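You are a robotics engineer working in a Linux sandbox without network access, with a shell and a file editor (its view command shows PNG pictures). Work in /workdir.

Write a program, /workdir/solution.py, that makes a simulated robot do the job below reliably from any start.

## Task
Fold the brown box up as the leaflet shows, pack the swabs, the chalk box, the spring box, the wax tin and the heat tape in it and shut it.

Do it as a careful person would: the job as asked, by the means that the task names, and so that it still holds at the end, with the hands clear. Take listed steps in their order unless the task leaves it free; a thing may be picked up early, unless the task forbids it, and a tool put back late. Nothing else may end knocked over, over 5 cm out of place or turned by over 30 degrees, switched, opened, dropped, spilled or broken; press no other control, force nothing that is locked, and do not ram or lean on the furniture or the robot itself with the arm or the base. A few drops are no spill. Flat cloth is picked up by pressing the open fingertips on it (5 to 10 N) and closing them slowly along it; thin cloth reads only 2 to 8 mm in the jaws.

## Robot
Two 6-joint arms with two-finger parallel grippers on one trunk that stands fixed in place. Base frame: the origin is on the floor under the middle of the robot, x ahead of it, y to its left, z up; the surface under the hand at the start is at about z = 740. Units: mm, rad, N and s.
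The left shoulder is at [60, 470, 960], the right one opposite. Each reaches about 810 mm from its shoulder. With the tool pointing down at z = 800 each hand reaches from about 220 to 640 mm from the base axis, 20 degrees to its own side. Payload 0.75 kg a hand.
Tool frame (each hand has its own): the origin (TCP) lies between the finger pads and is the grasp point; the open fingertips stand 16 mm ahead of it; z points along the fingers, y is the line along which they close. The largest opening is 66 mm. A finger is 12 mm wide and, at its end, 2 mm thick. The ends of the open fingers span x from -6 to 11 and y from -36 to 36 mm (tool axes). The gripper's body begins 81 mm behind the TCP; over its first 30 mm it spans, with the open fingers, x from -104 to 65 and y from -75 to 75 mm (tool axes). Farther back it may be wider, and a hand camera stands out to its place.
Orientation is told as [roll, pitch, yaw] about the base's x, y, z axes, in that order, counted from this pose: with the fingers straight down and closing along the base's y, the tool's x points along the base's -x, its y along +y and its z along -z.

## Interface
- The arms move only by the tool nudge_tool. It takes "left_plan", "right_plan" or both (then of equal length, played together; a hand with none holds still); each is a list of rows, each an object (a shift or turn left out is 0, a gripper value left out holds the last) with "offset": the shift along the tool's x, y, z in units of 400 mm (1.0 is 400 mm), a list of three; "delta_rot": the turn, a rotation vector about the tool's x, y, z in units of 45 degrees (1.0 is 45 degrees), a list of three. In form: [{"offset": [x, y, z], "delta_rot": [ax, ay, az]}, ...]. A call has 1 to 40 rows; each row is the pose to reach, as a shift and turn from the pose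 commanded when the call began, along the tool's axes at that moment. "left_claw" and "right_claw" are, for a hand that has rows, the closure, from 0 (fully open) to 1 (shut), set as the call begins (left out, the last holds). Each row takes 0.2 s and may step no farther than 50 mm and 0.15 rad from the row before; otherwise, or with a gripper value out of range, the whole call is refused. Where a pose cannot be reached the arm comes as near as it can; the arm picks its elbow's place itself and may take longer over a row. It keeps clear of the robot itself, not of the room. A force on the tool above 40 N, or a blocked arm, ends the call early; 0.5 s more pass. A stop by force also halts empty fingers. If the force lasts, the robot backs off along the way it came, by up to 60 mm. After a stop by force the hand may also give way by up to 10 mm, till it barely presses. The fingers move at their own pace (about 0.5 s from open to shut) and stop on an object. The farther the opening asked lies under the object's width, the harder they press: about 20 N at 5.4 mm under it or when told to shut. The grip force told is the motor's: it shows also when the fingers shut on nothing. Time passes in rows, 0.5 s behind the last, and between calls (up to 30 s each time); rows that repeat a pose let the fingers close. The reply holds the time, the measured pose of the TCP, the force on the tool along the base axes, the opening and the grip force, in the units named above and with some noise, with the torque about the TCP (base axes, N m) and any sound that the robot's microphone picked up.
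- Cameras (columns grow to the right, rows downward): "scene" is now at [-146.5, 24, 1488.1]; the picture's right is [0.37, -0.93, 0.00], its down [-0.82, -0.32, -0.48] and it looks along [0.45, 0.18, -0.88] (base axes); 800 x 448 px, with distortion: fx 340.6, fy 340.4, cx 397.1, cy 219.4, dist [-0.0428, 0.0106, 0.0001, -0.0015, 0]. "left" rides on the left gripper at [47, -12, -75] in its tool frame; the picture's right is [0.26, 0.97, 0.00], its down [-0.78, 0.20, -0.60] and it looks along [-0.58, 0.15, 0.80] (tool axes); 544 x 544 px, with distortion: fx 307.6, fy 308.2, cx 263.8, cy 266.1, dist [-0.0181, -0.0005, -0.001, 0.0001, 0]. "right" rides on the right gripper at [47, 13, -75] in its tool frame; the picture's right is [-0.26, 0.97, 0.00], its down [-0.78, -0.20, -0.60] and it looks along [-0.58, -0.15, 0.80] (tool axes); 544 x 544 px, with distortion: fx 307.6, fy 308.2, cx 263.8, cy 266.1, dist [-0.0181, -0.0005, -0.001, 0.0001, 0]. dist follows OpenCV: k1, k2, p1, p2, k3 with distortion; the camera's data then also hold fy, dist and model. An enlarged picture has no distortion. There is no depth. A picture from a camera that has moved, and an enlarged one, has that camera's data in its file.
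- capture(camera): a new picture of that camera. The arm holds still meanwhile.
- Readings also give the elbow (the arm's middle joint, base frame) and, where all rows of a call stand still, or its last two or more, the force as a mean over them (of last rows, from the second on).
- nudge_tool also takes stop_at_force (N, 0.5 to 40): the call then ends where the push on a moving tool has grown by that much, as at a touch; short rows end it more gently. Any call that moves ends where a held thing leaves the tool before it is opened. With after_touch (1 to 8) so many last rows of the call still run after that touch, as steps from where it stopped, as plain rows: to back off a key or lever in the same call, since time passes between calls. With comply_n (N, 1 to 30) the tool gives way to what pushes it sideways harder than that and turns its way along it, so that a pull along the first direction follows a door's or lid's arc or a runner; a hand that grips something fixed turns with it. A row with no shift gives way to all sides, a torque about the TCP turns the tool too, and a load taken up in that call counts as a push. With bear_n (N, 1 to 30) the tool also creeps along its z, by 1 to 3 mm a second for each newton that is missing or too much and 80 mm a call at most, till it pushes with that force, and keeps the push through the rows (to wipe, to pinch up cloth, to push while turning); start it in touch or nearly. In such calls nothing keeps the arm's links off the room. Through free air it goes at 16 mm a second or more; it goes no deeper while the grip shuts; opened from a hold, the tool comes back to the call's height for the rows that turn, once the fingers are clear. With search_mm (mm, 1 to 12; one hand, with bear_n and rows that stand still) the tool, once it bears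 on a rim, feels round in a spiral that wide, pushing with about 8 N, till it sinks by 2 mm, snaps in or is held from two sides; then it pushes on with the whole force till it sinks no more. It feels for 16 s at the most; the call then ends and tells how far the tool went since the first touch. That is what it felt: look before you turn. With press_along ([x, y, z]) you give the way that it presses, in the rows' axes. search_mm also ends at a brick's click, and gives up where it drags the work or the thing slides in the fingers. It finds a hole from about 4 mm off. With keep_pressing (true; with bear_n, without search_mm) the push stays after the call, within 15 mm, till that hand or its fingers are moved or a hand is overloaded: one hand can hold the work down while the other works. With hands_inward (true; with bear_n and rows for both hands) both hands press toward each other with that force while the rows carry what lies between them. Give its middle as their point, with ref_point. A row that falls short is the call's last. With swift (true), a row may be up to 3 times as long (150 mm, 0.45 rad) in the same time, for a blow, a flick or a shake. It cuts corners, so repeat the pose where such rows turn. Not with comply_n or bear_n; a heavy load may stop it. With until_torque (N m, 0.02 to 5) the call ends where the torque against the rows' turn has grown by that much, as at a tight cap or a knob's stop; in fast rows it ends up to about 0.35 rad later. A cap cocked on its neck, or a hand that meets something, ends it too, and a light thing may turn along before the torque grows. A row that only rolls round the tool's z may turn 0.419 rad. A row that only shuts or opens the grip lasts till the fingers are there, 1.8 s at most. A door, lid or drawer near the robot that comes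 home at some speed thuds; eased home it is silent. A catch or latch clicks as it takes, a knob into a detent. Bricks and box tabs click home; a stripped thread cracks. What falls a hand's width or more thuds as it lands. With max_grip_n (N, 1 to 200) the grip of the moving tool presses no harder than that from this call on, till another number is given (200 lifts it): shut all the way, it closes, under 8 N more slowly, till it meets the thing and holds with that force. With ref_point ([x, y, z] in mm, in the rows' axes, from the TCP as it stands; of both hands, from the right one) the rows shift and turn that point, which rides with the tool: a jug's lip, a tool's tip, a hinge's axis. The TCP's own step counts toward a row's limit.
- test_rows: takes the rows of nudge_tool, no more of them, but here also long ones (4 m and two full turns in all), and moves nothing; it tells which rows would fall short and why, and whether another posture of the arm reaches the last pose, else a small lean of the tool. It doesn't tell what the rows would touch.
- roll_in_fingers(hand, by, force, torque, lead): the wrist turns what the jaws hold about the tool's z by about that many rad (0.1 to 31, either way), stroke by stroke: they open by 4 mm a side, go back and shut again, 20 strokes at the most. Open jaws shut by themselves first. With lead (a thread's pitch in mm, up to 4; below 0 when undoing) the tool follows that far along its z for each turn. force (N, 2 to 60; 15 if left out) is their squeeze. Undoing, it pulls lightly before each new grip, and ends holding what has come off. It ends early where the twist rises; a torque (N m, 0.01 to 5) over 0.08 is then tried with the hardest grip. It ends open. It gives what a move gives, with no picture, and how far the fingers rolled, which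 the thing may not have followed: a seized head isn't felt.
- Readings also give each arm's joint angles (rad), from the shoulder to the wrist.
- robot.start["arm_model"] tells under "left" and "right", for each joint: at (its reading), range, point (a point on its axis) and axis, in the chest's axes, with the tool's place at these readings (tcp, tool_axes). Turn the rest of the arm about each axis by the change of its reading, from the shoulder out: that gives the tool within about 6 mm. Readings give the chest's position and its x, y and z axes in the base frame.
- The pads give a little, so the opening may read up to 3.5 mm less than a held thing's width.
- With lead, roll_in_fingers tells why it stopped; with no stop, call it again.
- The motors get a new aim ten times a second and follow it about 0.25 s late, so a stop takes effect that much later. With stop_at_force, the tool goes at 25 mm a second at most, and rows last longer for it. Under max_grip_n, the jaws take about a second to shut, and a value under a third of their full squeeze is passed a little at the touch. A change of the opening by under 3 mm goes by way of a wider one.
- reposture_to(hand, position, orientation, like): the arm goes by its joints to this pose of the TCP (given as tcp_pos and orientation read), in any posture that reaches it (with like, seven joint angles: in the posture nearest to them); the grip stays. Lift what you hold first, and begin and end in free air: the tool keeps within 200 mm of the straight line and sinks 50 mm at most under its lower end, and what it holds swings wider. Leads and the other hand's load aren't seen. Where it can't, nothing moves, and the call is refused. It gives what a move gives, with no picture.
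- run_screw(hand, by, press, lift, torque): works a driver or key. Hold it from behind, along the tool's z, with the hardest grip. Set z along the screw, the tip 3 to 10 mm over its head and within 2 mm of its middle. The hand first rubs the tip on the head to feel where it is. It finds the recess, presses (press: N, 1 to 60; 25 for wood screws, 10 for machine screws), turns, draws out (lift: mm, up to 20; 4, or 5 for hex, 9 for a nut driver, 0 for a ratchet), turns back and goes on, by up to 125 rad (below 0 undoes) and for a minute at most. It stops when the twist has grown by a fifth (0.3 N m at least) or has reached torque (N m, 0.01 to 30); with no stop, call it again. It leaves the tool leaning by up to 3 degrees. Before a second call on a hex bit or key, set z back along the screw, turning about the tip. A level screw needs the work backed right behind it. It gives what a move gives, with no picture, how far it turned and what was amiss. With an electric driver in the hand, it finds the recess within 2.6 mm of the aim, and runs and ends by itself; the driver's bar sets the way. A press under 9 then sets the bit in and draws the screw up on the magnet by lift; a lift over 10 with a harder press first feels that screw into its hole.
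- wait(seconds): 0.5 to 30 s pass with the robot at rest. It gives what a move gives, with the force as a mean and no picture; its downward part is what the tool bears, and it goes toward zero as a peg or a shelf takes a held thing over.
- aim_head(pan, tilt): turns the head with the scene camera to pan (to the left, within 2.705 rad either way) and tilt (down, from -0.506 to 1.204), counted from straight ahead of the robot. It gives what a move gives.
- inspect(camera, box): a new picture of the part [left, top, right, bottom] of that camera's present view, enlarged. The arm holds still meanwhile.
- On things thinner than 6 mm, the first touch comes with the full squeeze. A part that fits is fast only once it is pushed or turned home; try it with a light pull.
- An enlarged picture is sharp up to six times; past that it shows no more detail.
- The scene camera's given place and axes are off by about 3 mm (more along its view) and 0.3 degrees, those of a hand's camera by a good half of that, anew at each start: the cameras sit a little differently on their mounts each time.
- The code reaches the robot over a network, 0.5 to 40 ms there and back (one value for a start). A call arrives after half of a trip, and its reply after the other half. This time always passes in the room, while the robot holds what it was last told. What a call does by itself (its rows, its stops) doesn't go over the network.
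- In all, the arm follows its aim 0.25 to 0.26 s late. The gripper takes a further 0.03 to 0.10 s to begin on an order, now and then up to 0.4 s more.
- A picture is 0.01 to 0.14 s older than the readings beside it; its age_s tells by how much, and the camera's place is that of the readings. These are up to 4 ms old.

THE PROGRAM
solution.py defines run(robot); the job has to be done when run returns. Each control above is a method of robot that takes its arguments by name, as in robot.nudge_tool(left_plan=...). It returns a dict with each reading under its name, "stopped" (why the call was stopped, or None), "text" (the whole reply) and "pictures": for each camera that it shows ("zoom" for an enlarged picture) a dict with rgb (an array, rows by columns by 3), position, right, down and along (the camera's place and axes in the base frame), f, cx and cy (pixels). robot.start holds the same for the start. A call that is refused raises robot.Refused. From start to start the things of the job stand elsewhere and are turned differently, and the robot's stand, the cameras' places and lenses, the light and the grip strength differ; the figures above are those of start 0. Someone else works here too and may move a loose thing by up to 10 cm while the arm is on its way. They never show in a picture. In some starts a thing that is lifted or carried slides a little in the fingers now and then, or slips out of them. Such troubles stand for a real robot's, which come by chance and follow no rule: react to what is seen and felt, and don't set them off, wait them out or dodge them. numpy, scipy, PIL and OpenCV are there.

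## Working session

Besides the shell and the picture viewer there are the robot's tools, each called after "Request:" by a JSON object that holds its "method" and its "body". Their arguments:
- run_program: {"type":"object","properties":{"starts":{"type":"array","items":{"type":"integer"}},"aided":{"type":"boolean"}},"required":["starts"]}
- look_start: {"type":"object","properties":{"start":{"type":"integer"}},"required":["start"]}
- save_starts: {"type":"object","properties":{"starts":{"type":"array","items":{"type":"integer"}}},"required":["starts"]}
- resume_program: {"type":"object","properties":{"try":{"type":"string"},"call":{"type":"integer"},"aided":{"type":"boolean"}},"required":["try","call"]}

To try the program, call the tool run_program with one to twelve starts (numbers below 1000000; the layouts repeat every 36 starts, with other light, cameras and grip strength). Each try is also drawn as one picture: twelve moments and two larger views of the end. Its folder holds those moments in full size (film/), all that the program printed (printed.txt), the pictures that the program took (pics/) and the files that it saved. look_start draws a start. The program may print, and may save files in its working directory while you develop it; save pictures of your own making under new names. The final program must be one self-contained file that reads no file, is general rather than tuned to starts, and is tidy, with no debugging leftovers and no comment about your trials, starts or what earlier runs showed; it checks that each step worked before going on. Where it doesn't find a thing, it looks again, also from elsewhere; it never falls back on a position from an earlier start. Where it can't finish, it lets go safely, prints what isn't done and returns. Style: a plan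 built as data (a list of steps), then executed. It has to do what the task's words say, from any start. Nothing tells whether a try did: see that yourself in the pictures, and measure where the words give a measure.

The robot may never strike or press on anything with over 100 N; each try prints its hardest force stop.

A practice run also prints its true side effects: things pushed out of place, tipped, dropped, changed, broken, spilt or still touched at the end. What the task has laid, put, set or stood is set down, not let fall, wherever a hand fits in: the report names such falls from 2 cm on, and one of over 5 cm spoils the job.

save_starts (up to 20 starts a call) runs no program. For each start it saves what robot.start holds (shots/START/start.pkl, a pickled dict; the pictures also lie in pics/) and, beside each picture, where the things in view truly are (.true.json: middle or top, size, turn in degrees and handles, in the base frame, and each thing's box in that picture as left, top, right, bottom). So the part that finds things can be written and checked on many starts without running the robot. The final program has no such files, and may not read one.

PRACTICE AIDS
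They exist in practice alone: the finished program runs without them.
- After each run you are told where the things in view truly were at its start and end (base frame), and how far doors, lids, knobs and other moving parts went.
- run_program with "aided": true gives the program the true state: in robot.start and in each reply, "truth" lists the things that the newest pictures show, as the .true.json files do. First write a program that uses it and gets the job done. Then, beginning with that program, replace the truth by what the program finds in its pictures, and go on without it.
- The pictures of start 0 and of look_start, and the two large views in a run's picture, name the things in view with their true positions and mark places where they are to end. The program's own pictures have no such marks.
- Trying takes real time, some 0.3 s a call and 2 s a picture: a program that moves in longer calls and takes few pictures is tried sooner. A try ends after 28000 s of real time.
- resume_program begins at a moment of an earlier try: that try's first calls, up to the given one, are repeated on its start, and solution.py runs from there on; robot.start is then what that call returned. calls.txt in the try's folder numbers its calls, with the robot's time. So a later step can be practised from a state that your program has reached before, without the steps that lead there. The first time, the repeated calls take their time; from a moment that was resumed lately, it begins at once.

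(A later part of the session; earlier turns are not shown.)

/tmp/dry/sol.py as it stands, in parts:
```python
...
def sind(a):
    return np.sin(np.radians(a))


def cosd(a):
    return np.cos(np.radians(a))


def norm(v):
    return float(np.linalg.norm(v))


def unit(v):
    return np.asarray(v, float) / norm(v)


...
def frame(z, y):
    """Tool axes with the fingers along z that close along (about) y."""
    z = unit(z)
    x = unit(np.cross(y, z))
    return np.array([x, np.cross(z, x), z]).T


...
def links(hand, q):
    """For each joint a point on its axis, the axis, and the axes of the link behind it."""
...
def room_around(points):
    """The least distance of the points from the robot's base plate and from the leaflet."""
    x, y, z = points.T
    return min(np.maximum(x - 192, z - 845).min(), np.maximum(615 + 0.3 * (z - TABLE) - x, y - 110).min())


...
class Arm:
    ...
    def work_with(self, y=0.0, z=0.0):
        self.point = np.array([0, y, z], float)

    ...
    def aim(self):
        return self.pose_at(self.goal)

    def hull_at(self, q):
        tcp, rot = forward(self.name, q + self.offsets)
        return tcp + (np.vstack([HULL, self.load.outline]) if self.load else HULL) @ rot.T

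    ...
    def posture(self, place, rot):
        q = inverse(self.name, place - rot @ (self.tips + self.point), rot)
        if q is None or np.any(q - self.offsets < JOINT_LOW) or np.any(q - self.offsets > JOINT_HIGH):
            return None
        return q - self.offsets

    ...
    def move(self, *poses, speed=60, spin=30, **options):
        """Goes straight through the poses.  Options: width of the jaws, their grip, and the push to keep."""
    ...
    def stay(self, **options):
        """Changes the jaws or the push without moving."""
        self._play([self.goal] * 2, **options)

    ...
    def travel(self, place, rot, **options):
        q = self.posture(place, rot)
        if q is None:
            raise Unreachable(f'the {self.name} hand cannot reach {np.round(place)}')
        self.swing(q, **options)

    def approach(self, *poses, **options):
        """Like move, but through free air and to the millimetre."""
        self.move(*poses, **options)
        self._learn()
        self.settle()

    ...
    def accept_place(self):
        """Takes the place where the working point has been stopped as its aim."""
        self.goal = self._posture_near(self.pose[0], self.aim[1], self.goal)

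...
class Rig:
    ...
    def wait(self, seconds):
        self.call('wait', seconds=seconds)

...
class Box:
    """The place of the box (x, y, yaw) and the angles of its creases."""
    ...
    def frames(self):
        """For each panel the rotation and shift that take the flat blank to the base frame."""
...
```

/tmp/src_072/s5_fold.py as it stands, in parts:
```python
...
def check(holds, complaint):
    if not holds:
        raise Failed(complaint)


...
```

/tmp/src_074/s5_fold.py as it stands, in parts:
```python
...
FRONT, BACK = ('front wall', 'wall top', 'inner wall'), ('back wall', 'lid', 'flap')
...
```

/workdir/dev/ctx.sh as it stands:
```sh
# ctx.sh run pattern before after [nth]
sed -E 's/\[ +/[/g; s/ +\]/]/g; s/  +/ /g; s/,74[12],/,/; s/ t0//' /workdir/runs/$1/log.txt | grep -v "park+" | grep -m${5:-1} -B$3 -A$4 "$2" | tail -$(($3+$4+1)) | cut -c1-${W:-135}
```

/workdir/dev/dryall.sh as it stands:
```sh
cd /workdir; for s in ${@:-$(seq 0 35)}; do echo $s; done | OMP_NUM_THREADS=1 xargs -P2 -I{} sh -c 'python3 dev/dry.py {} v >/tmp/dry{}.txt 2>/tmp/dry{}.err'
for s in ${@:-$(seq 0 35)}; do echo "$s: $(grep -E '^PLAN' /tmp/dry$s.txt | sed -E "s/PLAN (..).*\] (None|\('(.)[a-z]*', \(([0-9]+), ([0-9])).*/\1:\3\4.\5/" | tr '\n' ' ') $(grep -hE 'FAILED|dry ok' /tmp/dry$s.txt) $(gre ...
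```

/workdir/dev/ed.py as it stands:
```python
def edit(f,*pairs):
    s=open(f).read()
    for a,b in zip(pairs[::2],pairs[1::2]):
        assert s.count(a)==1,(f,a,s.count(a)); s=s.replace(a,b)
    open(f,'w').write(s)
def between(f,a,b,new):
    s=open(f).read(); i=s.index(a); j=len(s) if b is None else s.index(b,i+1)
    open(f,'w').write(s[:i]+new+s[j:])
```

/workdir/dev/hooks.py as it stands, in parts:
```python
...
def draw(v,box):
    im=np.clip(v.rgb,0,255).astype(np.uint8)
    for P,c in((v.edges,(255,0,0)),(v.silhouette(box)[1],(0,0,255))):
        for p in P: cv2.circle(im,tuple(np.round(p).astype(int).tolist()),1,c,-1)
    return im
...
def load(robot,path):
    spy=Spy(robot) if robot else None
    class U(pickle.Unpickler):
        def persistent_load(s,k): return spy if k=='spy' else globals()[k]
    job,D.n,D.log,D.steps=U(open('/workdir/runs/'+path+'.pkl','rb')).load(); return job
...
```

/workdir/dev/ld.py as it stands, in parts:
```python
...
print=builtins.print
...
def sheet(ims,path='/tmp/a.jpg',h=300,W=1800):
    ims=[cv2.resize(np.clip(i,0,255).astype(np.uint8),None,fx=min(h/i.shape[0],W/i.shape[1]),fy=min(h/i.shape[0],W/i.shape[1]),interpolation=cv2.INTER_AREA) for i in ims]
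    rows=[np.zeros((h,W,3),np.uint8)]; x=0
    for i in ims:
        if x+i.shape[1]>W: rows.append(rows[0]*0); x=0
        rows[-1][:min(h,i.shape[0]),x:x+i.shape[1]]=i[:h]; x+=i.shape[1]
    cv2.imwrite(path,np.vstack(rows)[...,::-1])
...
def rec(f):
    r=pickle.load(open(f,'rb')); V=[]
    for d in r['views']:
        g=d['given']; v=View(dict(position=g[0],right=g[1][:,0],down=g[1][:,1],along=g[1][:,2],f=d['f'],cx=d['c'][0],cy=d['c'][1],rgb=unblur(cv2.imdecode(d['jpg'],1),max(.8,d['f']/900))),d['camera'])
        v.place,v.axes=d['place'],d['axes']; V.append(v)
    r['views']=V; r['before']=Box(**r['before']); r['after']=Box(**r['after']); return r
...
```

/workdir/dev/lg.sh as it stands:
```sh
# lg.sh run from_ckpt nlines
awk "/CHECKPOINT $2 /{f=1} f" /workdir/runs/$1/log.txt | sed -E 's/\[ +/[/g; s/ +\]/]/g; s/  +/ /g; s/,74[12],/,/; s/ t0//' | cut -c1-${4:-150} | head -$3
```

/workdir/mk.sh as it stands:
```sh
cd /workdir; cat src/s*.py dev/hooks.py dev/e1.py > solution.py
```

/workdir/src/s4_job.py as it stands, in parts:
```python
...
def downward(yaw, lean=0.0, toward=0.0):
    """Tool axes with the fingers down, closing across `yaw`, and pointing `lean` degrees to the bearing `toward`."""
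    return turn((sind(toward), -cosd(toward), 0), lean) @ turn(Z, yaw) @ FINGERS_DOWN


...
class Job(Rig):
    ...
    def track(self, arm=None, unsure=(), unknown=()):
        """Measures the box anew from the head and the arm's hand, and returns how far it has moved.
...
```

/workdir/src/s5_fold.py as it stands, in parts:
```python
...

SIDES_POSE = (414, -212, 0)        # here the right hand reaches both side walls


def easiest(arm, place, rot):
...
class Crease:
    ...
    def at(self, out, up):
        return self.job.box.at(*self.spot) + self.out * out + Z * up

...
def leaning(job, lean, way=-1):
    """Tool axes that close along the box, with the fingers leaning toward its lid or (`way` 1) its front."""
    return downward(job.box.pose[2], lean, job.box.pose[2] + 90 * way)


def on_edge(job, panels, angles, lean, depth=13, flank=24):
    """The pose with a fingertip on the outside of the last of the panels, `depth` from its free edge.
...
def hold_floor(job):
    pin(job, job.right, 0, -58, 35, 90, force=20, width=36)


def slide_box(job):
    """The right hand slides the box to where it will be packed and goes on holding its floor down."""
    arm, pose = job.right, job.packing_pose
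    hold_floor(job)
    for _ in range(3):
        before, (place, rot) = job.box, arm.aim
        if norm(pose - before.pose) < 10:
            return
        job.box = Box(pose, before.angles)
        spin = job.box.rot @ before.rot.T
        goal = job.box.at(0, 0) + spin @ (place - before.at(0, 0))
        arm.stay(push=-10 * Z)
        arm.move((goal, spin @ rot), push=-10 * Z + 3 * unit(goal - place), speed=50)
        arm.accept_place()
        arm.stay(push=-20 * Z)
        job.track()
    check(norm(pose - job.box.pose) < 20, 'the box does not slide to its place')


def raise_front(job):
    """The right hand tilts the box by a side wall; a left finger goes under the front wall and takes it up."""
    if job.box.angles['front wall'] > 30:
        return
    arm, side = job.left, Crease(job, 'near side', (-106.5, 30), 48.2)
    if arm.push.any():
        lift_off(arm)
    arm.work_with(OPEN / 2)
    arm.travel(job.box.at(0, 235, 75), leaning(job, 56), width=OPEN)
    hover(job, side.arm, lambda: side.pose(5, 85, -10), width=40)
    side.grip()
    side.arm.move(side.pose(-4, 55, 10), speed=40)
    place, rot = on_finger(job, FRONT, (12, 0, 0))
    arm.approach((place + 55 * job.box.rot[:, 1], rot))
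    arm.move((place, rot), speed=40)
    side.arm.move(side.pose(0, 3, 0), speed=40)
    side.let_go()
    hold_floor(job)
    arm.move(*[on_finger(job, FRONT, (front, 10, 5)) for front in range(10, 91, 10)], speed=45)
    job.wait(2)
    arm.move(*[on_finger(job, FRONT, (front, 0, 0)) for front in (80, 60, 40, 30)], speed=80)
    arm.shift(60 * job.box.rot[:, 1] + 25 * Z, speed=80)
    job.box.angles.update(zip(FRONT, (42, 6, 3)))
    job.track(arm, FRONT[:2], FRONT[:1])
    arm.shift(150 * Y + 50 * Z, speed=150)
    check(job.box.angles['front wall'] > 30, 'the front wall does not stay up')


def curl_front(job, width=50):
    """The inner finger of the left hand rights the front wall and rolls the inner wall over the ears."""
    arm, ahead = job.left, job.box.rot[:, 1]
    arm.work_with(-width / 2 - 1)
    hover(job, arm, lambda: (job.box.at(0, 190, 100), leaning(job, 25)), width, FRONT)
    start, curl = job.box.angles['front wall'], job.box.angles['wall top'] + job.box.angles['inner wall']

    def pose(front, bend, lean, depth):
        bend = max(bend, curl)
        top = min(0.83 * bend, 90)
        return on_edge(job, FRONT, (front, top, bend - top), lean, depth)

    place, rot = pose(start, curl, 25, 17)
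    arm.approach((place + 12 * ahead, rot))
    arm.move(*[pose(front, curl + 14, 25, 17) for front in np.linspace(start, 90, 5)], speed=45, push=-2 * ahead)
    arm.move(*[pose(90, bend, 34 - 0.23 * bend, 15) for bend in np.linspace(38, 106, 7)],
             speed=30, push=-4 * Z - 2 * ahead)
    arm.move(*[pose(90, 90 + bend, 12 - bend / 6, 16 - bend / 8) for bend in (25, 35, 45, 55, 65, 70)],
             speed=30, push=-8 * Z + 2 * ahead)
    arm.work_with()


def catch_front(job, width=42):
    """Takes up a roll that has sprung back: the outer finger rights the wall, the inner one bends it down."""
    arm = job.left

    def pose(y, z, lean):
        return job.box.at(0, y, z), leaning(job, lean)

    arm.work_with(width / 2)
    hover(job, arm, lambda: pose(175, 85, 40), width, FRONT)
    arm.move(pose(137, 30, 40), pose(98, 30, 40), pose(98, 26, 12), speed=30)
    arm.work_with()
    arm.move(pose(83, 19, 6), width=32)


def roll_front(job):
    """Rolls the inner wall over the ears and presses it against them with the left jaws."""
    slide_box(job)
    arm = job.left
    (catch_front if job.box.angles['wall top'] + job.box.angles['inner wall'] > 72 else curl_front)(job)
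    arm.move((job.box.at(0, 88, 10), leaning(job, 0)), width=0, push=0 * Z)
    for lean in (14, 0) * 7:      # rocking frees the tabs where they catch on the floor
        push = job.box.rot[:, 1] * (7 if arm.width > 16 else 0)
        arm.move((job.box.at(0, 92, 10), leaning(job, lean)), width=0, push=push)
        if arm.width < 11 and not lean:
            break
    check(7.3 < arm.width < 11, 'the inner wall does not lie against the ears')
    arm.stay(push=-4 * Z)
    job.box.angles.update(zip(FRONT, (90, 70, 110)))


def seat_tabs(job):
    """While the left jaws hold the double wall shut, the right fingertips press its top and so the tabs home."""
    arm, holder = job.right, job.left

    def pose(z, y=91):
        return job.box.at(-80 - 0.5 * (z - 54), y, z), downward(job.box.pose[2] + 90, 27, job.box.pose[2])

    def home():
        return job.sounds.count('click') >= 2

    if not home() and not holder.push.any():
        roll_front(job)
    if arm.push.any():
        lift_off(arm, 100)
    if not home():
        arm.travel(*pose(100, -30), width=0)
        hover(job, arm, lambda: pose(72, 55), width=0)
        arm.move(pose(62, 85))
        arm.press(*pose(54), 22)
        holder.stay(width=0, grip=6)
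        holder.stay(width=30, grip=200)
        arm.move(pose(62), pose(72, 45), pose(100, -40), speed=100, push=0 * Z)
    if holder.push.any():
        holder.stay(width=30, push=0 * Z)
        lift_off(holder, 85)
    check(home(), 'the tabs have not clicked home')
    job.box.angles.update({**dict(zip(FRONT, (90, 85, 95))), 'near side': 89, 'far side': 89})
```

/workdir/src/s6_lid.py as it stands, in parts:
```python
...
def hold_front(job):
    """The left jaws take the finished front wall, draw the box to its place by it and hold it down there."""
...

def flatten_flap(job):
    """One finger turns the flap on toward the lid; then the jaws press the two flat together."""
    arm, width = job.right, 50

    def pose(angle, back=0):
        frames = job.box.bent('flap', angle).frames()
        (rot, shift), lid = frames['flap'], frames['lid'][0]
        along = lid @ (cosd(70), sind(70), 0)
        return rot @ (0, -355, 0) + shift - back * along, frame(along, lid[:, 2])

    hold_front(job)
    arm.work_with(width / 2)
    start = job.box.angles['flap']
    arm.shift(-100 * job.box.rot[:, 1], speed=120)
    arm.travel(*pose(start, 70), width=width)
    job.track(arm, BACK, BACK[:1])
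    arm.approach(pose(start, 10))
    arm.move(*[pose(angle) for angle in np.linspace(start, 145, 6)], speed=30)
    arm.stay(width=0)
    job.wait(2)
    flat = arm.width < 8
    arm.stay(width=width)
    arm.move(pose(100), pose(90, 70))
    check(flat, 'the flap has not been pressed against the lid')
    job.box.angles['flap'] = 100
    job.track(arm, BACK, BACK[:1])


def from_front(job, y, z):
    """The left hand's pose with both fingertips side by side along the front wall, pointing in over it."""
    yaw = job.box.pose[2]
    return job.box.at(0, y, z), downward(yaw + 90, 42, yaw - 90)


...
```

```bash
cd /workdir; sed -E 's/\[ +/[/g; s/ +\]/]/g; s/  +/ /g; s/,74[12],/,/; s/ t0//' runs/082_start10/log.txt | grep -v "park+\|draw_back\|pin+\|hover+" | awk '{print} /CHECKPOINT c14/{exit}' | cut -c1-125
```

```text
416 687 run+8 r e [0.2 -0.1 0.1] z5.4 w 35.8 F [0 0 12] B418,-213,-1 nS=90 fS=88 FW=46 nF=90 fF=90 nB=91 fB=91
!! 417 stopped in row 5 (right hand): the force on the tool passed its limit at 40 N (the reading []
417 688 run+11 r e [0. 0. 0.] z6.0 w 35.8 F [2 2 1] B421,-204,-1 FW=44
429 704 track [415.7 -201.3 -0.5] [353 11] [542 27] [450 14] | B421,-204,-1 
432 709 track [417. -197.4 -0.5] [400 11] [83 13] | B421,-204,-1 
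436 716 slide_box+11 r e [0.1 0.2 0.3] z5.8 w 35.8 F [-3 -1 11] B421,-204,-1 
437 720 slide_box+12 r e [8. -5.5 0.7] z6.2 w 35.8 F [-1 -9 17] B394,-55,1 FW=42
438 722 slide_box+14 r e [-0.1 -0.3 -0.] z6.2 w 35.8 F [0 -1 18] B394,-54,1 
439 722 track [387.9 -50.9 1.4] [335 28] | B394,-54,1 
440 723 slide_box+11 r e [-0.1 -0.7 0.3] z6.5 w 35.8 F [0 0 6] B394,-54,1 
441 724 slide_box+12 r e [-3.2 2.4 0.5] z6.7 w 35.8 F [7 3 -1] B384,-40,1 
442 725 slide_box+14 r e [-0.2 0. -0.3] z6.3 w 35.8 F [2 1 12] B384,-40,1 
443 725 track [377.3 -37.2 1.5] [319 35] | B384,-40,1 
446 728 track [377.3 -39.4 1.4] fw=40/42 wt=2/1 iw=2/1 [342 12] [30 2] | B384,-40,1 
447 730 curl_front+13 l e [2. 0. -0.3] z50.1 w 49.9 F [-6 5 4] o13 B384,-40,1 
448 731 curl_front+13 l e [2.8 -2.7 1.1] z51.4 w 49.9 F [7 -5 -6] o14 B384,-40,1 
449 732 curl_front+13 l e [1.3 -1.1 -0.2] z50.1 w 49.9 F [8 -6 -7] o13 B384,-40,1 
450 736 curl_front+14 l e [5.2 0.2 1.4] z84.9 w 49.3 F [-8 12 2] o14 B384,-41,1 FW=91 WT=11 IW=9
451 739 curl_front+15 l e [4.1 -2.3 2.3] z45.1 w 49.9 F [-4 8 6] o13 B384,-41,1 WT=90 IW=11
452 741 curl_front+17 l e [-4.1 -3.1 -3.5] z10.7 w 50.9 F [-6 6 7] o13 B384,-41,1 WT=98 IW=58
453 742 run+16 l e [-0.7 1.8 2.2] z12.2 w 22.7 F [-14 19 8] o15 B386,-39,0 FW=89 WT=94 IW=66
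463 761 track [379.3 -36.5 0.4] fw=52/nan wt=37/nan iw=54/nan [436 9] | B386,-40,0 
466 765 track [380.2 -35.7 0.4] [378 9] [65 12] | B386,-40,0 
472 774 track [378.9 -36.5 0.4] fw=52/51 wt=50/53 iw=38/35 [342 8] [71 14] | B386,-39,0 
473 780 catch_front+9 l e [5.4 0.3 4.] z30.0 w 42.2 F [-8 12 4] o23 B386,-39,0 FW=90 WT=70 IW=44
474 782 catch_front+11 l e [4.5 -0.3 4.9] z23.9 w 30.4 F [-9 14 6] o23 B386,-39,0 WT=85 IW=56
475 783 roll_front+5 l e [5.6 -0.6 11.6] z21.6 w 19.5 F [-12 17 12] o24 B386,-39,0 WT=93 IW=66
476 785 roll_front+8 l e [5.2 -1.6 10.9] z20.9 w 16.6 F [7 -15 4] o24 B386,-39,0 WT=84 IW=81
477 786 roll_front+8 l e [5.7 -2. 9.7] z19.7 w 17.0 F [-8 5 11] o23 B387,-39,0 
478 788 roll_front+8 l e [5.6 -1. 8.3] z18.3 w 15.7 F [9 -16 1] o22 B387,-39,0 WT=78 IW=91
479 790 roll_front+8 l e [5.5 -1.1 7.1] z17.1 w 15.7 F [-8 12 6] o22 B386,-38,0 
480 791 roll_front+8 l e [5.3 -0.7 7.] z17.0 w 15.0 F [10 -11 0] o23 B386,-38,0 WT=75 IW=96
481 792 roll_front+8 l e [5.1 -0.6 5.2] z15.2 w 14.7 F [-10 13 7] o22 B386,-38,0 
482 795 roll_front+8 l e [5. -0. 5.1] z15.1 w 14.1 F [8 -9 -1] o23 B386,-38,0 WT=69 IW=105
483 796 roll_front+8 l e [4.9 0.9 4.1] z14.1 w 11.8 F [-8 13 4] o21 B386,-38,0 
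484 798 roll_front+8 l e [4.9 0.3 3.7] z13.7 w 13.8 F [10 -12 -2] o21 B386,-38,0 
485 799 roll_front+8 l e [3.8 1.7 2.6] z12.6 w 11.2 F [-9 15 5] o20 B385,-38,0 
486 801 roll_front+8 l e [3.7 0.4 2.] z12.0 w 14.4 F [12 -14 -6] o23 B385,-37,0 IW=109
487 802 roll_front+8 l e [2.9 3.1 1.2] z11.2 w 9.3 F [-12 17 2] o20 B385,-37,1 
488 803 roll_front+12 l e [3.2 3.4 1.] z11.0 w 8.6 F [-6 9 8] o21 B385,-37,1 WT=71
CHECKPOINT c13 488 803 B385,-37,1 nS=90 FW=90 WT=71 IW=109 nF=90 fF=90 nB=90 fB=91
489 805 lift_off+1 r e [-3.4 -1.3 -9.6] z90.4 w 35.8 F [0 1 -9] o12 B385,-38,0 
490 808 seat_tabs+15 r e [-1.1 -1. -2.2] z97.8 w 0.0 F [-3 -10 2] o11 B385,-38,0 
495 810 track [379.5 -35. 0.7] [243 72] [38 38] [284 59] [243 68] | B385,-38,0 
496 813 seat_tabs+17 r e [0.1 -0.8 -0.1] z61.9 w 0.0 F [-4 -15 2] o11 B385,-39,0 
497 814 seat_tabs+18 r e [-1.3 -0.4 0.4] z58.4 w 0.0 F [-4 -16 2] o11 B385,-39,0 
!! 498 None ['heard: click, click']
498 816 seat_tabs+18 r e [-1.7 -0.2 0.8] z53.8 w 0.0 F [1 7 22] o8 B385,-39,0 WT=80 IW=100
499 817 seat_tabs+19 l e [3.4 1.9 0.2] z10.2 w 9.0 F [-1 5 4] o23 B385,-39,0 
500 818 seat_tabs+20 l e [-0.4 0.7 -2.9] z7.1 w 29.8 F [-10 11 2] o21 B385,-39,0 WT=87 IW=92
501 820 seat_tabs+21 r e [-0.9 1.6 -4.] z96.0 w 0.0 F [3 12 -5] o11 B383,-50,2 
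502 821 seat_tabs+23 l e [-0.6 -2. -2.1] z7.9 w 29.8 F [1 -2 -1] B383,-50,2 
503 823 lift_off+1 l e [0.6 -2.7 2.7] z87.7 w 29.8 F [1 -1 -7] B383,-50,2 
CHECKPOINT c14 503 823 B383,-50,2 nS=90 fS=89 FW=89 WT=87 IW=92 nB=90 fB=91
```

```bash
cd /workdir; sh dev/lg.sh 082_start10 c17 60 125 | grep -v "park+\|draw_back\|pin+\|hover+" | head -34
```

```text
CHECKPOINT c17 556 919 B379,-43,-1 nS=90 fS=89 FW=90 WT=87 IW=93 fF=90 fB=91 flap=-2 nW=62
557 924 fold_in+12 r e [-0.9 1. 0.8] z176.1 w 65.9 F [1 -2 4] o12 B379,-43,-1 
559 924 track [374. -39.4 -0.6] bw=31/nan l=-0/-2 f=-1/-2 [354 8] [62 61] | B379,-43,-1 
560 926 fold_in+14 r e [-1.1 -0.1 -1.2] z132.0 w 40.0 F [-8 0 4] o12 B379,-43,-1 
561 927 fold_in+14 r e [0.8 0.5 0.3] z133.5 w 40.0 F [-7 -1 2] o11 B379,-43,-1 
562 928 fold_in+15 r e [1.8 1.2 0.9] z134.1 w 2.2 F [-5 -2 4] o11 B379,-43,-1 flap=17
563 933 fold_in+17 r e [-1.4 1.9 3.] z125.4 w 2.2 F [-4 -5 8] o11 B378,-44,-2 lid=15 flap=134
565 942 fold_in+20 r e [-0.4 0.3 0.1] z136.1 w 1.9 F [7 7 -4] o11 B378,-44,-2 lid=4 flap=79
566 944 fold_in+22 r e [-1.1 -0. -0.4] z135.7 w 30.1 F [-1 -1 0] o11 B378,-44,-2 
567 946 fold_in+23 r e [-0.9 -0. -0.4] z214.5 w 30.1 F [1 1 -8] o11 B378,-44,-2 
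569 946 track [372.6 -37.9 -1.1] bw=29/nan l=2/2 f=77/78 [261 7] [101 18] | B378,-44,-2 
CHECKPOINT c18 569 946 B378,-44,-2 nS=90 fS=89 FW=90 WT=87 IW=93 lid=2 flap=78 nW=62 fW=89
570 949 flatten_flap+13 r e [-1.6 0.8 -1.6] z204.5 w 30.1 F [6 7 0] o11 B378,-44,-2 
571 952 flatten_flap+14 r e [-1.8 1.4 -0.8] z179.5 w 49.9 F [-1 1 3] o12 B378,-44,-2 
573 952 track [371.1 -40.1 -0.7] bw=25/nan l=6/2 f=78/78 [310 19] [114 14] | B378,-44,-2 
574 955 flatten_flap+16 r e [-2.1 -0.6 -1.2] z147.3 w 49.9 F [-7 -1 4] o12 B378,-44,-2 
575 956 flatten_flap+16 r e [0.4 0.8 -0.4] z148.1 w 49.9 F [-7 1 1] o11 B378,-44,-2 
576 958 flatten_flap+17 r e [2.4 0.8 0.4] z120.7 w 49.9 F [-1 0 3] o12 B379,-44,-2 
577 960 flatten_flap+18 r e [2.5 0.5 -0.4] z120.0 w 34.2 F [0 -1 5] o11 B379,-44,-2 lid=0
579 963 flatten_flap+21 r e [2.9 0.6 0.4] z120.8 w 50.2 F [0 0 5] o11 B379,-44,-2 
580 966 flatten_flap+22 r e [1.1 0.9 0.3] z176.0 w 50.2 F [1 1 -9] o11 B379,-44,-2 
Could not crease the flap: the flap has not been pressed against the lid.
589 982 track [374.3 -42.8 -1.3] bw=23/25 l=3/1 f=78/78 [351 21] | B380,-47,-2 
592 987 track [374.4 -43.7 -1.2] [320 16] [50 4] | B380,-47,-2 
593 990 hold_front+10 l e [0.3 -1.2 -0.] z8.0 w 30.4 F [1 0 3] B380,-47,-2 
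594 991 hold_front+11 l e [0.5 -1.2 -0.5] z7.5 w 8.3 F [2 -5 6] B380,-48,-2 
595 992 hold_front+14 l e [0.7 -0.4 -1.1] z8.9 w 8.3 F [11 -15 -7] B383,-41,-1 
596 993 hold_front+15 l e [0.3 0.2 -0.9] z7.1 w 8.3 F [-1 1 15] B383,-41,-1 
597 995 flatten_flap+13 r e [1.2 1.1 -1.4] z300.3 w 50.2 F [-7 3 -5] o15 B383,-41,-1 
598 998 flatten_flap+14 r e [-0.6 0.3 -0.4] z157.4 w 50.2 F [1 -2 4] o16 B383,-41,-1 
600 998 track [377.2 -36.4 0.1] bw=22/nan l=4/1 f=78/78 [315 15] [129 9] | B383,-41,-1 
601 1001 flatten_flap+16 r e [-2.8 0.8 0.1] z131.2 w 50.2 F [-6 0 4] o15 B383,-41,-1 
602 1002 flatten_flap+16 r e [0.6 -0.4 -0.3] z130.9 w 50.2 F [-3 1 5] o14 B383,-41,-1 
603 1004 flatten_flap+17 r e [5.3 -3.2 1.3] z107.0 w 50.2 F [-3 -1 6] o15 B384,-41,-1 flap=129
```

```bash
cd /workdir; sh dev/lg.sh 082_start10 c18 200 125 | grep "flatten_flap+1[78]" | tail -6; cd dev; python - <<'E'
from ld import *
ims=[]
for n in (573,600):
    r=rec('/workdir/runs/082_start10/tr%03d.pkl'%n)
    ims+= [draw(v,r['after']) for v in r['views']]
sheet(ims,h=420,W=1300)
E
```

```text
603 1004 flatten_flap+17 r e [5.3 -3.2 1.3] z107.0 w 50.2 F [-3 -1 6] o15 B384,-41,-1 flap=129
604 1006 flatten_flap+18 r e [5.1 -2.9 0.2] z105.9 w 36.5 F [-2 -3 5] o16 B384,-41,-1 flap=120
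633 1054 flatten_flap+17 r e [1.1 0.7 -0.7] z92.5 w 50.6 F [-4 0 5] o16 B382,-40,0 flap=85
634 1055 flatten_flap+18 r e [1.2 0.4 -2.4] z90.8 w 34.2 F [-3 -1 5] o16 B382,-40,0 flap=80
663 1104 flatten_flap+17 r e [-2.6 1.1 -0.4] z78.5 w 50.2 F [-3 0 6] o12 B384,-42,-1 flap=80
664 1106 flatten_flap+18 r e [-2.7 1. -2.] z76.9 w 34.2 F [-2 0 5] o12 B384,-42,-1 lid=-2
```

View /tmp/a.jpg

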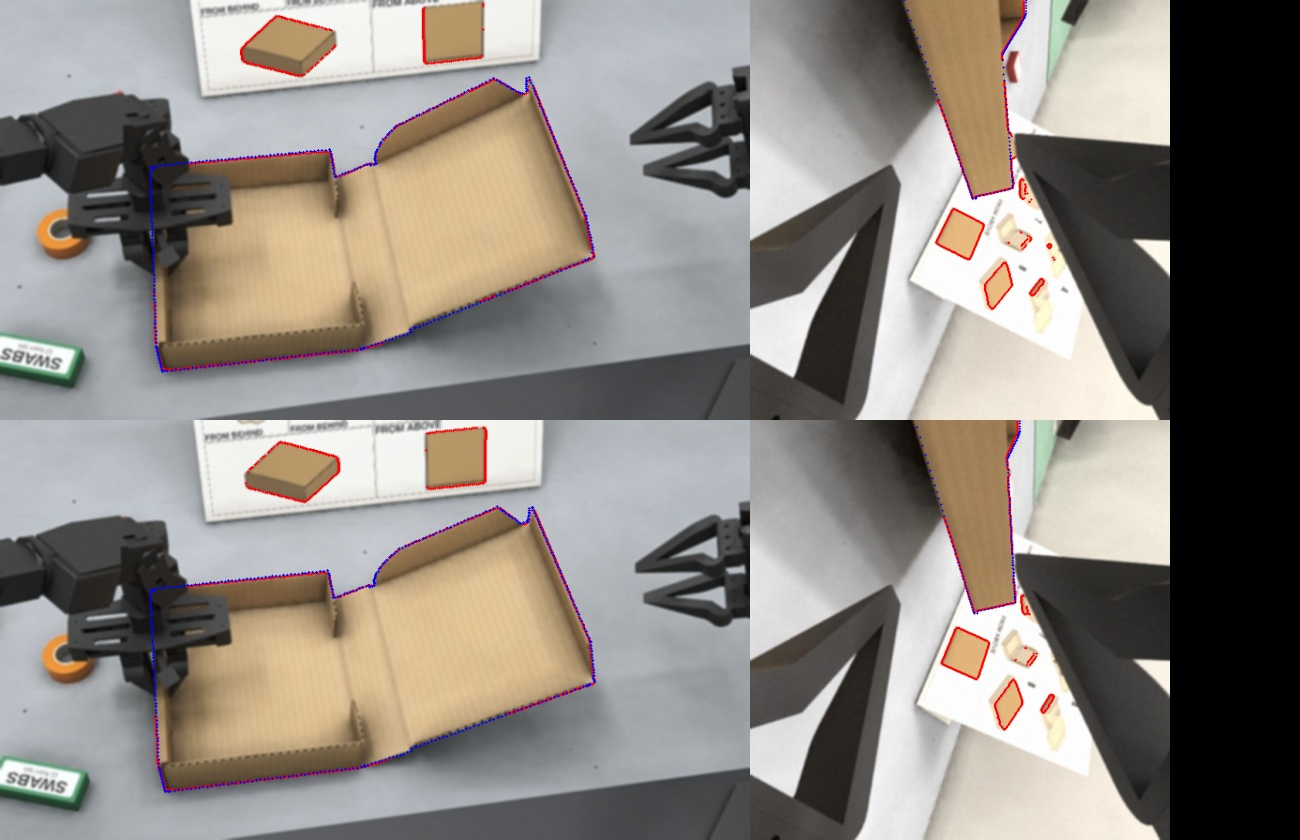

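```bash
cd /workdir/dev; python - <<'E'
from ed import *
between('/workdir/src/s6_lid.py','def flatten_flap','def from_front','''def flatten_flap(job):
    """The jaws slide over the lid's edge, which turns the flap on toward the lid, and press the two flat together."""
    arm = job.right

    def pose(depth, height):
        rot, shift = job.box.frames()['lid']
        return rot @ (0, depth - 327.5, height) + shift, frame(rot @ (cosd(70), sind(70), 0), rot[:, 2])

    hold_front(job)
    arm.work_with()
    arm.shift(-100 * job.box.rot[:, 1], speed=120)
    arm.travel(*pose(-70, 8), width=50)
    job.track(arm, BACK, BACK[:1])
    arm.approach(pose(-16, 8), width=36)
    arm.move(pose(9, 8), speed=30)
    arm.move(pose(19, 5), width=22, speed=20)
    arm.stay(width=0)
    job.wait(2)
    flat = arm.width < 8
    arm.stay(width=26)
    arm.move(pose(-70, 8))
    check(flat, 'the flap has not been pressed against the lid')
    job.box.angles['flap'] = 100
    arm.stay(width=50)
    job.track(arm, BACK, BACK[:1])


''')
between('/workdir/src/s5_fold.py','def slide_box','def raise_front','''def slide_box(job):
    """The right hand drags the box to where it will be packed and goes on holding its floor down."""
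    arm, pose = job.right, job.packing_pose

    def lean(angle, force):
        yaw = job.box.pose[2] + 90
        arm.move((arm.aim[0], downward(yaw, angle, yaw)), push=-8 * Z)
        arm.accept_place()
        arm.stay(push=-force * Z)

    hold_floor(job)
    if norm(pose - job.box.pose) < 12:
        return
    lean(-12, 10)
    for _ in range(3):
        before, (place, rot) = job.box, arm.aim
        if norm(pose - before.pose) < 10:
            break
        job.box = Box(pose, before.angles)
        spin = job.box.rot @ before.rot.T
        goal = job.box.at(0, 0) + spin @ (place - before.at(0, 0))
        arm.move((goal, spin @ rot), push=-10 * Z + 4 * unit(goal - place), speed=50)
        arm.accept_place()
        arm.stay(push=-10 * Z)
        job.track()
    lean(35, 20)
    check(norm(pose - job.box.pose) < 20, 'the box does not slide to its place')


''')
edit('/workdir/src/s5_fold.py','arm.move(pose(83, 19, 6), width=32)','arm.move(pose(87, 14, 4), width=32, push=-8 * Z)')
E
cat > t5.py <<'E'
from ld import *
job=load(None,'082_start10/c13'); arm=job.right; arm.work_with()
P,_,_=links('left',job.left.q); a,b=P[2],P[4]
def seg(H,a,b): t=np.clip((H-a)@(b-a)/norm(b-a)**2,0,1); return np.linalg.norm(H-a-t[:,None]*(b-a),axis=1).min()
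L=cKDTree(job.left.hull_at(job.left.q))
for x,y,z,lean in((-80,91,54,27),(-89,91,72,27),(-93,91,80,27),(-80,91,68,27),(-95,91,64,27),(-89,55,72,27),(-80,91,54,35),(-89,91,68,35),(-80,91,54,42),(-89,91,68,42)):
    q=arm.posture(job.box.at(x,y,z),downward(job.box.pose[2]+90,lean,job.box.pose[2])); H=arm.hull_at(q)
    print(x,y,z,lean,'forearm %.0f hull %.0f room %.0f'%(seg(H,a,b),L.query(H)[0].min(),room_around(H)),np.degrees(q).round())
E
python t5.py
```

```text
-80 91 54 27 forearm 68 hull 9 room -0 [ 75.  50.  63. -30.  61.  -4.]
-89 91 72 27 forearm 62 hull 8 room 15 [ 76.  48.  63. -30.  63.  -4.]
-93 91 80 27 forearm 60 hull 5 room 18 [ 77.  47.  63. -30.  64.  -4.]
-80 91 68 27 forearm 58 hull 5 room 14 [ 75.  49.  63. -30.  62.  -5.]
-95 91 64 27 forearm 71 hull 12 room 9 [ 77.  49.  64. -30.  62.  -3.]
-89 55 72 27 forearm 70 hull 13 room 16 [ 75.  41.  77. -32.  57.  -1.]
-80 91 54 35 forearm 82 hull 6 room -11 [ 78.  51.  66. -40.  60.   4.]
-89 91 68 35 forearm 79 hull 9 room -2 [ 79.  49.  66. -40.  62.   4.]
-80 91 54 42 forearm 96 hull 11 room -20 [ 80.  52.  67. -49.  61.  12.]
-89 91 68 42 forearm 94 hull 8 room -17 [ 81.  50.  68. -48.  62.  11.]
```

```bash
cd /workdir/dev; python - <<'E'
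from ed import *
edit('/workdir/src/s5_fold.py','''        return on_edge(job, FRONT, (front, top, bend - top), lean, depth)
''','''        place, rot = on_edge(job, FRONT, (front, top, bend - top), lean, depth)
        return place + ROLL_X * job.box.rot[:, 0] + off * ahead, rot
''','def pose(front, bend, lean, depth):','def pose(front, bend, lean, depth, off=0):',
'''    place, rot = pose(start, curl, 25, 17)
    arm.approach((place + 12 * ahead, rot))
''','''    arm.approach(pose(start, curl, 25, 17, off=12))
''','job.box.at(0, 190, 100)','job.box.at(ROLL_X, 190, 100)','return job.box.at(0, y, z), leaning(job, lean)','return job.box.at(ROLL_X, y, z), leaning(job, lean)',
'job.box.at(0, 88, 10)','job.box.at(ROLL_X, 88, 10)','job.box.at(0, 92, 10)','job.box.at(ROLL_X, 92, 10)',
'''both side walls
''','''both side walls
ROLL_X = 18                        # where the left hand rolls the front wall; it leaves room for the right one
''','''        arm.move(pose(62), pose(72, 45), pose(100, -40), speed=100, push=0 * Z)
''','''        arm.move(pose(68), push=0 * Z)
        arm.move(pose(78, 45), pose(100, -40), speed=100)
''')
E
cd ..; sh dev/dryall.sh 10 11 22 2>&1 | tail -8 | cut -c1-200; sh mk.sh
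```

```text
DRY leaflet ['_track1+2', 'fold_in+13', 'carry_out+8', 'steps+3'] 616.3690329249957
DRY leaflet ['fold_in+13', 'carry_out+8', 'steps+3', 'run+18'] 616.3690329249957
11:  dry ok 216 s 0 views DRY leaflet ['travel+4', 'fold_in+12', 'carry_out+8', 'steps+3'] 616.3690329249957
DRY leaflet ['_track1+2', 'fold_in+13', 'carry_out+8', 'steps+3'] 616.3690329249957
DRY leaflet ['fold_in+13', 'carry_out+8', 'steps+3', 'run+18'] 616.3690329249957
22:  dry ok 216 s 0 views DRY leaflet ['travel+4', 'fold_in+12', 'carry_out+8', 'steps+3'] 616.3690329249957
DRY leaflet ['_track1+2', 'fold_in+13', 'carry_out+8', 'steps+3'] 616.3690329249957
DRY leaflet ['fold_in+13', 'carry_out+8', 'steps+3', 'run+18'] 616.3690329249957
```

Request:
{"method": "resume_program", "body": {"try": "081_start10", "call": 415, "aided": true}}

```text
start 10: the program ran to its end; ended at 1096 s after 237 calls; force stops 0; side effects: none; picture: runs/083_start10/film.png
truly, at the start (base frame, mm): brown box middle [392.0, -155.0, 741.0], turned 154.0 degrees; swabs middle [303.0, 113.0, 750.0], turned 82.0 degrees; brown box inside top [391.0, -157.0, 743.0], turned 154.0 degrees; chalk box middle [502.0, 268.0, 749.0], turned -59.0 degrees; spring box middle [607.0, 93.0, 750.0], turned 20.0 degrees; wax tin middle [324.0, 290.0, 750.0], turned 26.0 degrees; heat tape middle [444.0, 150.0, 749.0], turned -72.0 degrees; brown box right side middle [274.0, -97.0, 741.0], turned to 0.0 degrees (shut 90.0, open 0.0); brown box right front ear middle [329.0, 12.0, 741.0], turned to -0.0 degrees (shut 90.0, open 0.0); brown box front wall middle [445.0, -47.0, 741.0], turned to -0.0 degrees (shut 90.0, open 0.0); brown box wall top middle [457.0, -22.0, 741.0], turned to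 -0.0 degrees (shut 90.0, open 0.0); brown box right back ear middle [221.0, -205.0, 741.0], turned to 0.0 degrees (shut 90.0, open 0.0); brown box inner wall middle [469.0, 2.0, 741.0], turned to 0.0 degrees (shut 90.0, open 0.0); brown box back wall middle [338.0, -263.0, 741.0], turned to -0.0 degrees (shut 90.0, open 0.0); brown box left side middle [509.0, -213.0, 741.0], turned to 0.0 degrees (shut 90.0, open 0.0); brown box left front ear middle [563.0, -103.0, 741.0], turned to -0.0 degrees (shut 90.0, open 0.0)
truly, at the end (base frame, mm): brown box middle [387.0, -46.0, 741.0], turned -179.0 degrees; brown box inside top [387.0, -47.0, 743.0], turned -179.0 degrees; cross bar middle [352.0, 705.0, 749.0], turned 1.0 degrees; spacer block middle [525.0, 708.0, 751.0], turned -3.0 degrees; baby sleeve middle [371.0, 773.0, 746.0], turned -91.0 degrees; brown box back wall middle [388.0, -142.0, 766.0], turned to 90.5 degrees (shut 90.0, open 0.0)
truly, parts that move: brown box right side turns from 90 (shut) to 0 (open) degrees: 0 at the start, 0 to 90.2 on the way, 89.7 at the end; brown box right front ear turns from 90 (shut) to 0 (open) degrees: -0 at the start, -0 to 91.3 on the way, 89.6 at the end; brown box front wall turns from 90 (shut) to 0 (open) degrees: -0 at the start, -0 to 90.6 on the way, 89.4 at the end; brown box wall top turns from 90 (shut) to 0 (open) degrees: -0 at the start, -0 to 97.9 on the way, 91.4 at the end; brown box right back ear turns from 90 (shut) to 0 (open) degrees: 0 at the start, 0 to 90.6 on the way, 90.1 at the end; brown box inner wall turns from 90 (shut) to 0 (open) degrees: 0 at the start, 0 to 109.1 on the way, 87.8 at the end; brown box back wall turns from 90 (shut) to 0 (open) degrees: -0 at the start,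 -1.1 to 90.5 on the way, 90.5 at the end; brown box left side turns from 90 (shut) to 0 (open) degrees: 0 at the start, 0 to 89.4 on the way, 89.4 at the end
DONE loading (0.0026384655664042416, '081_start10/c12')
DONE B387,-46,741,1 t0 BW=90 nB=90
```

```bash
cd /workdir; sed -E 's/\[ +/[/g; s/ +\]/]/g; s/  +/ /g; s/,74[12],/,/; s/ t0//' runs/083_start10/log.txt | grep "lean+\|slide_box\|roll_front\|seat_tabs+[12]\|flatten\|c19\|shut_lid+[23][5-9]\|shut_lid+3" | cut -c1-125
```

```text
416 689 lean+2 r e [-2.4 -0.5 -1.4] z4.0 w 35.8 F [-7 -6 8] B417,-214,-1 nS=90 fS=88 FW=46 nF=90 fF=90 nB=91 fB=91
417 690 lean+4 r e [-0.1 0. -0.] z4.0 w 35.8 F [0 0 11] B417,-214,-1 
418 695 slide_box+21 r e [6.6 -7.5 0.4] z4.4 w 35.5 F [-4 -15 20] B394,-59,1 FW=42
419 696 slide_box+23 r e [-0. -0.2 -0.1] z4.3 w 35.5 F [-4 -6 17] B394,-59,1 
421 698 slide_box+21 r e [6.8 -5.9 0.] z4.4 w 35.5 F [-4 -14 20] B391,-48,1 
422 698 slide_box+23 r e [0. -0.2 -0.1] z4.3 w 35.5 F [-4 -7 19] B391,-48,1 
424 702 lean+2 r e [0.5 -0.1 1.7] z6.1 w 35.8 F [-1 -4 20] B391,-48,1 
425 703 lean+4 r e [0. -0.1 -0.] z6.0 w 35.8 F [2 1 19] B391,-48,1 
433 717 roll_front+5 l e [-2.3 0.7 3.2] z13.2 w 22.7 F [-16 21 10] o20 B392,-47,0 FW=89 WT=96 IW=64 nF=90 fF=90
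434 719 roll_front+8 l e [-2.1 -1.5 5.8] z15.8 w 20.2 F [5 -14 1] o20 B392,-47,0 WT=92 IW=69
435 720 roll_front+8 l e [-1.4 -1.8 5.9] z15.9 w 20.2 F [-14 10 12] o19 B392,-47,0 
436 722 roll_front+8 l e [-1. 1.6 6.1] z16.1 w 13.8 F [4 -11 3] o19 B392,-47,0 WT=71 IW=102
437 724 roll_front+8 l e [0.2 0.8 4.5] z14.5 w 12.5 F [-14 18 9] o21 B392,-48,0 
438 725 roll_front+8 l e [0.4 0.4 4.] z14.0 w 13.4 F [8 -11 -2] o19 B393,-48,0 IW=108
439 727 roll_front+8 l e [1.2 2.3 2.4] z12.4 w 8.3 F [-14 20 9] o20 B393,-48,0 
440 728 roll_front+12 l e [1.4 2. 2.2] z12.2 w 8.3 F [2 -1 15] o20 B393,-48,0 FW=90
442 733 seat_tabs+15 r e [1. 1.6 -1.1] z98.9 w 0.0 F [-1 -3 2] o14 B393,-51,-1 
448 737 seat_tabs+17 r e [0.1 -0.4 0.6] z62.6 w 0.0 F [-4 -15 2] o14 B393,-51,-1 WT=73 IW=107
449 738 seat_tabs+18 r e [-0.5 -0.9 -0.1] z57.9 w 0.0 F [-4 -15 2] o14 B394,-51,-1 
450 740 seat_tabs+18 r e [-0.9 -1.8 0.7] z53.7 w 0.0 F [-1 0 20] o11 B394,-51,-1 WT=80 IW=101
451 741 seat_tabs+19 l e [2.8 -1. 1.1] z11.1 w 9.0 F [-1 2 7] o20 B394,-51,-1 WT=83 IW=97
452 742 seat_tabs+20 l e [1.4 -0.5 -2.3] z7.7 w 29.8 F [0 -1 3] o21 B394,-51,-1 WT=86 IW=93
453 743 seat_tabs+21 r e [-2.5 -2.8 -10.3] z57.7 w 0.0 F [2 3 -8] o4 B392,-52,-1 
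454 746 seat_tabs+22 r e [-1. 0.8 1.6] z101.6 w 0.0 F [4 11 -4] o7 B392,-52,-1 
455 747 seat_tabs+24 l e [1.2 0.2 -2.9] z7.1 w 29.8 F [-7 8 1] B392,-52,-1 
522 873 flatten_flap+10 r e [-0.6 -1.8 -0.6] z215.9 w 30.1 F [6 7 0] o13 B382,-42,0 
523 876 flatten_flap+11 r e [-1.2 0.3 0.4] z164.3 w 49.9 F [-6 3 2] o13 B382,-42,0 
526 879 flatten_flap+13 r e [0.2 -0.1 0.1] z133.5 w 35.8 F [2 -2 4] o13 B382,-42,0 
527 881 flatten_flap+14 r e [1.9 -1.9 1.4] z121.8 w 36.2 F [1 -4 6] o13 B382,-42,0 flap=114
528 883 flatten_flap+15 r e [3.9 -3.9 0.7] z113.2 w 22.4 F [0 -3 5] o12 B382,-42,0 flap=135
529 885 flatten_flap+16 r e [3.7 -3.8 0.4] z113.0 w 4.2 F [2 -2 3] o14 B382,-42,0 flap=172
531 890 flatten_flap+19 r e [2.3 -1.4 0.2] z112.8 w 25.9 F [1 -2 4] o14 B382,-42,0 lid=-1 flap=134
532 892 flatten_flap+20 r e [-1.1 0.7 -1.6] z159.7 w 25.6 F [0 1 -9] o13 B382,-42,0 flap=99
533 893 flatten_flap+23 r e [-1.1 0.7 -1.3] z160.0 w 49.6 F [2 0 -7] o13 B382,-42,0 
CHECKPOINT c19 535 893 B382,-42,0 nS=90 fS=89 FW=90 WT=87 IW=94 fF=90 flap=99 fW=89
637 1050 shut_lid+25 r e [0.5 0.5 2.4] z54.9 w 65.6 F [3 -2 4] o18 B388,-52,0 
638 1051 shut_lid+25 r e [-2.4 0.7 -1.9] z50.6 w 65.6 F [1 1 4] o18 B388,-52,0 
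639 1052 shut_lid+25 r e [-1.7 0.5 -0.5] z52.1 w 65.6 F [-2 1 -8] o18 B388,-52,0 
640 1057 shut_lid+26 r e [-0.5 -0.6 -2.3] z187.4 w 65.6 F [-4 -7 2] o19 B388,-53,0 lid=7
641 1062 shut_lid+27 r e [3. -3.6 -2.8] z128.5 w 65.9 F [-7 -8 5] o16 B388,-53,0 lid=56 nW=96
642 1065 shut_lid+30 r e [2.5 -0.6 -1.8] z126.8 w 65.6 F [-7 -7 2] o17 B388,-53,0 nW=88
643 1067 shut_lid+31 l e [0.4 -2. -5.4] z94.6 w 65.9 F [9 -7 -7] B386,-47,1 WT=91
644 1070 shut_lid+33 r e [-1.5 -3.8 -7.8] z60.8 w 65.6 F [-4 -7 5] B386,-47,1 lid=87
645 1072 shut_lid+33 r e [0.4 0.2 -1.2] z50.0 w 65.0 F [-1 -4 10] B387,-46,1 lid=92
647 1083 shut_lid+36 r e [-0.4 1.3 -0.3] z122.1 w 65.6 F [7 9 -7] B387,-46,1 
```

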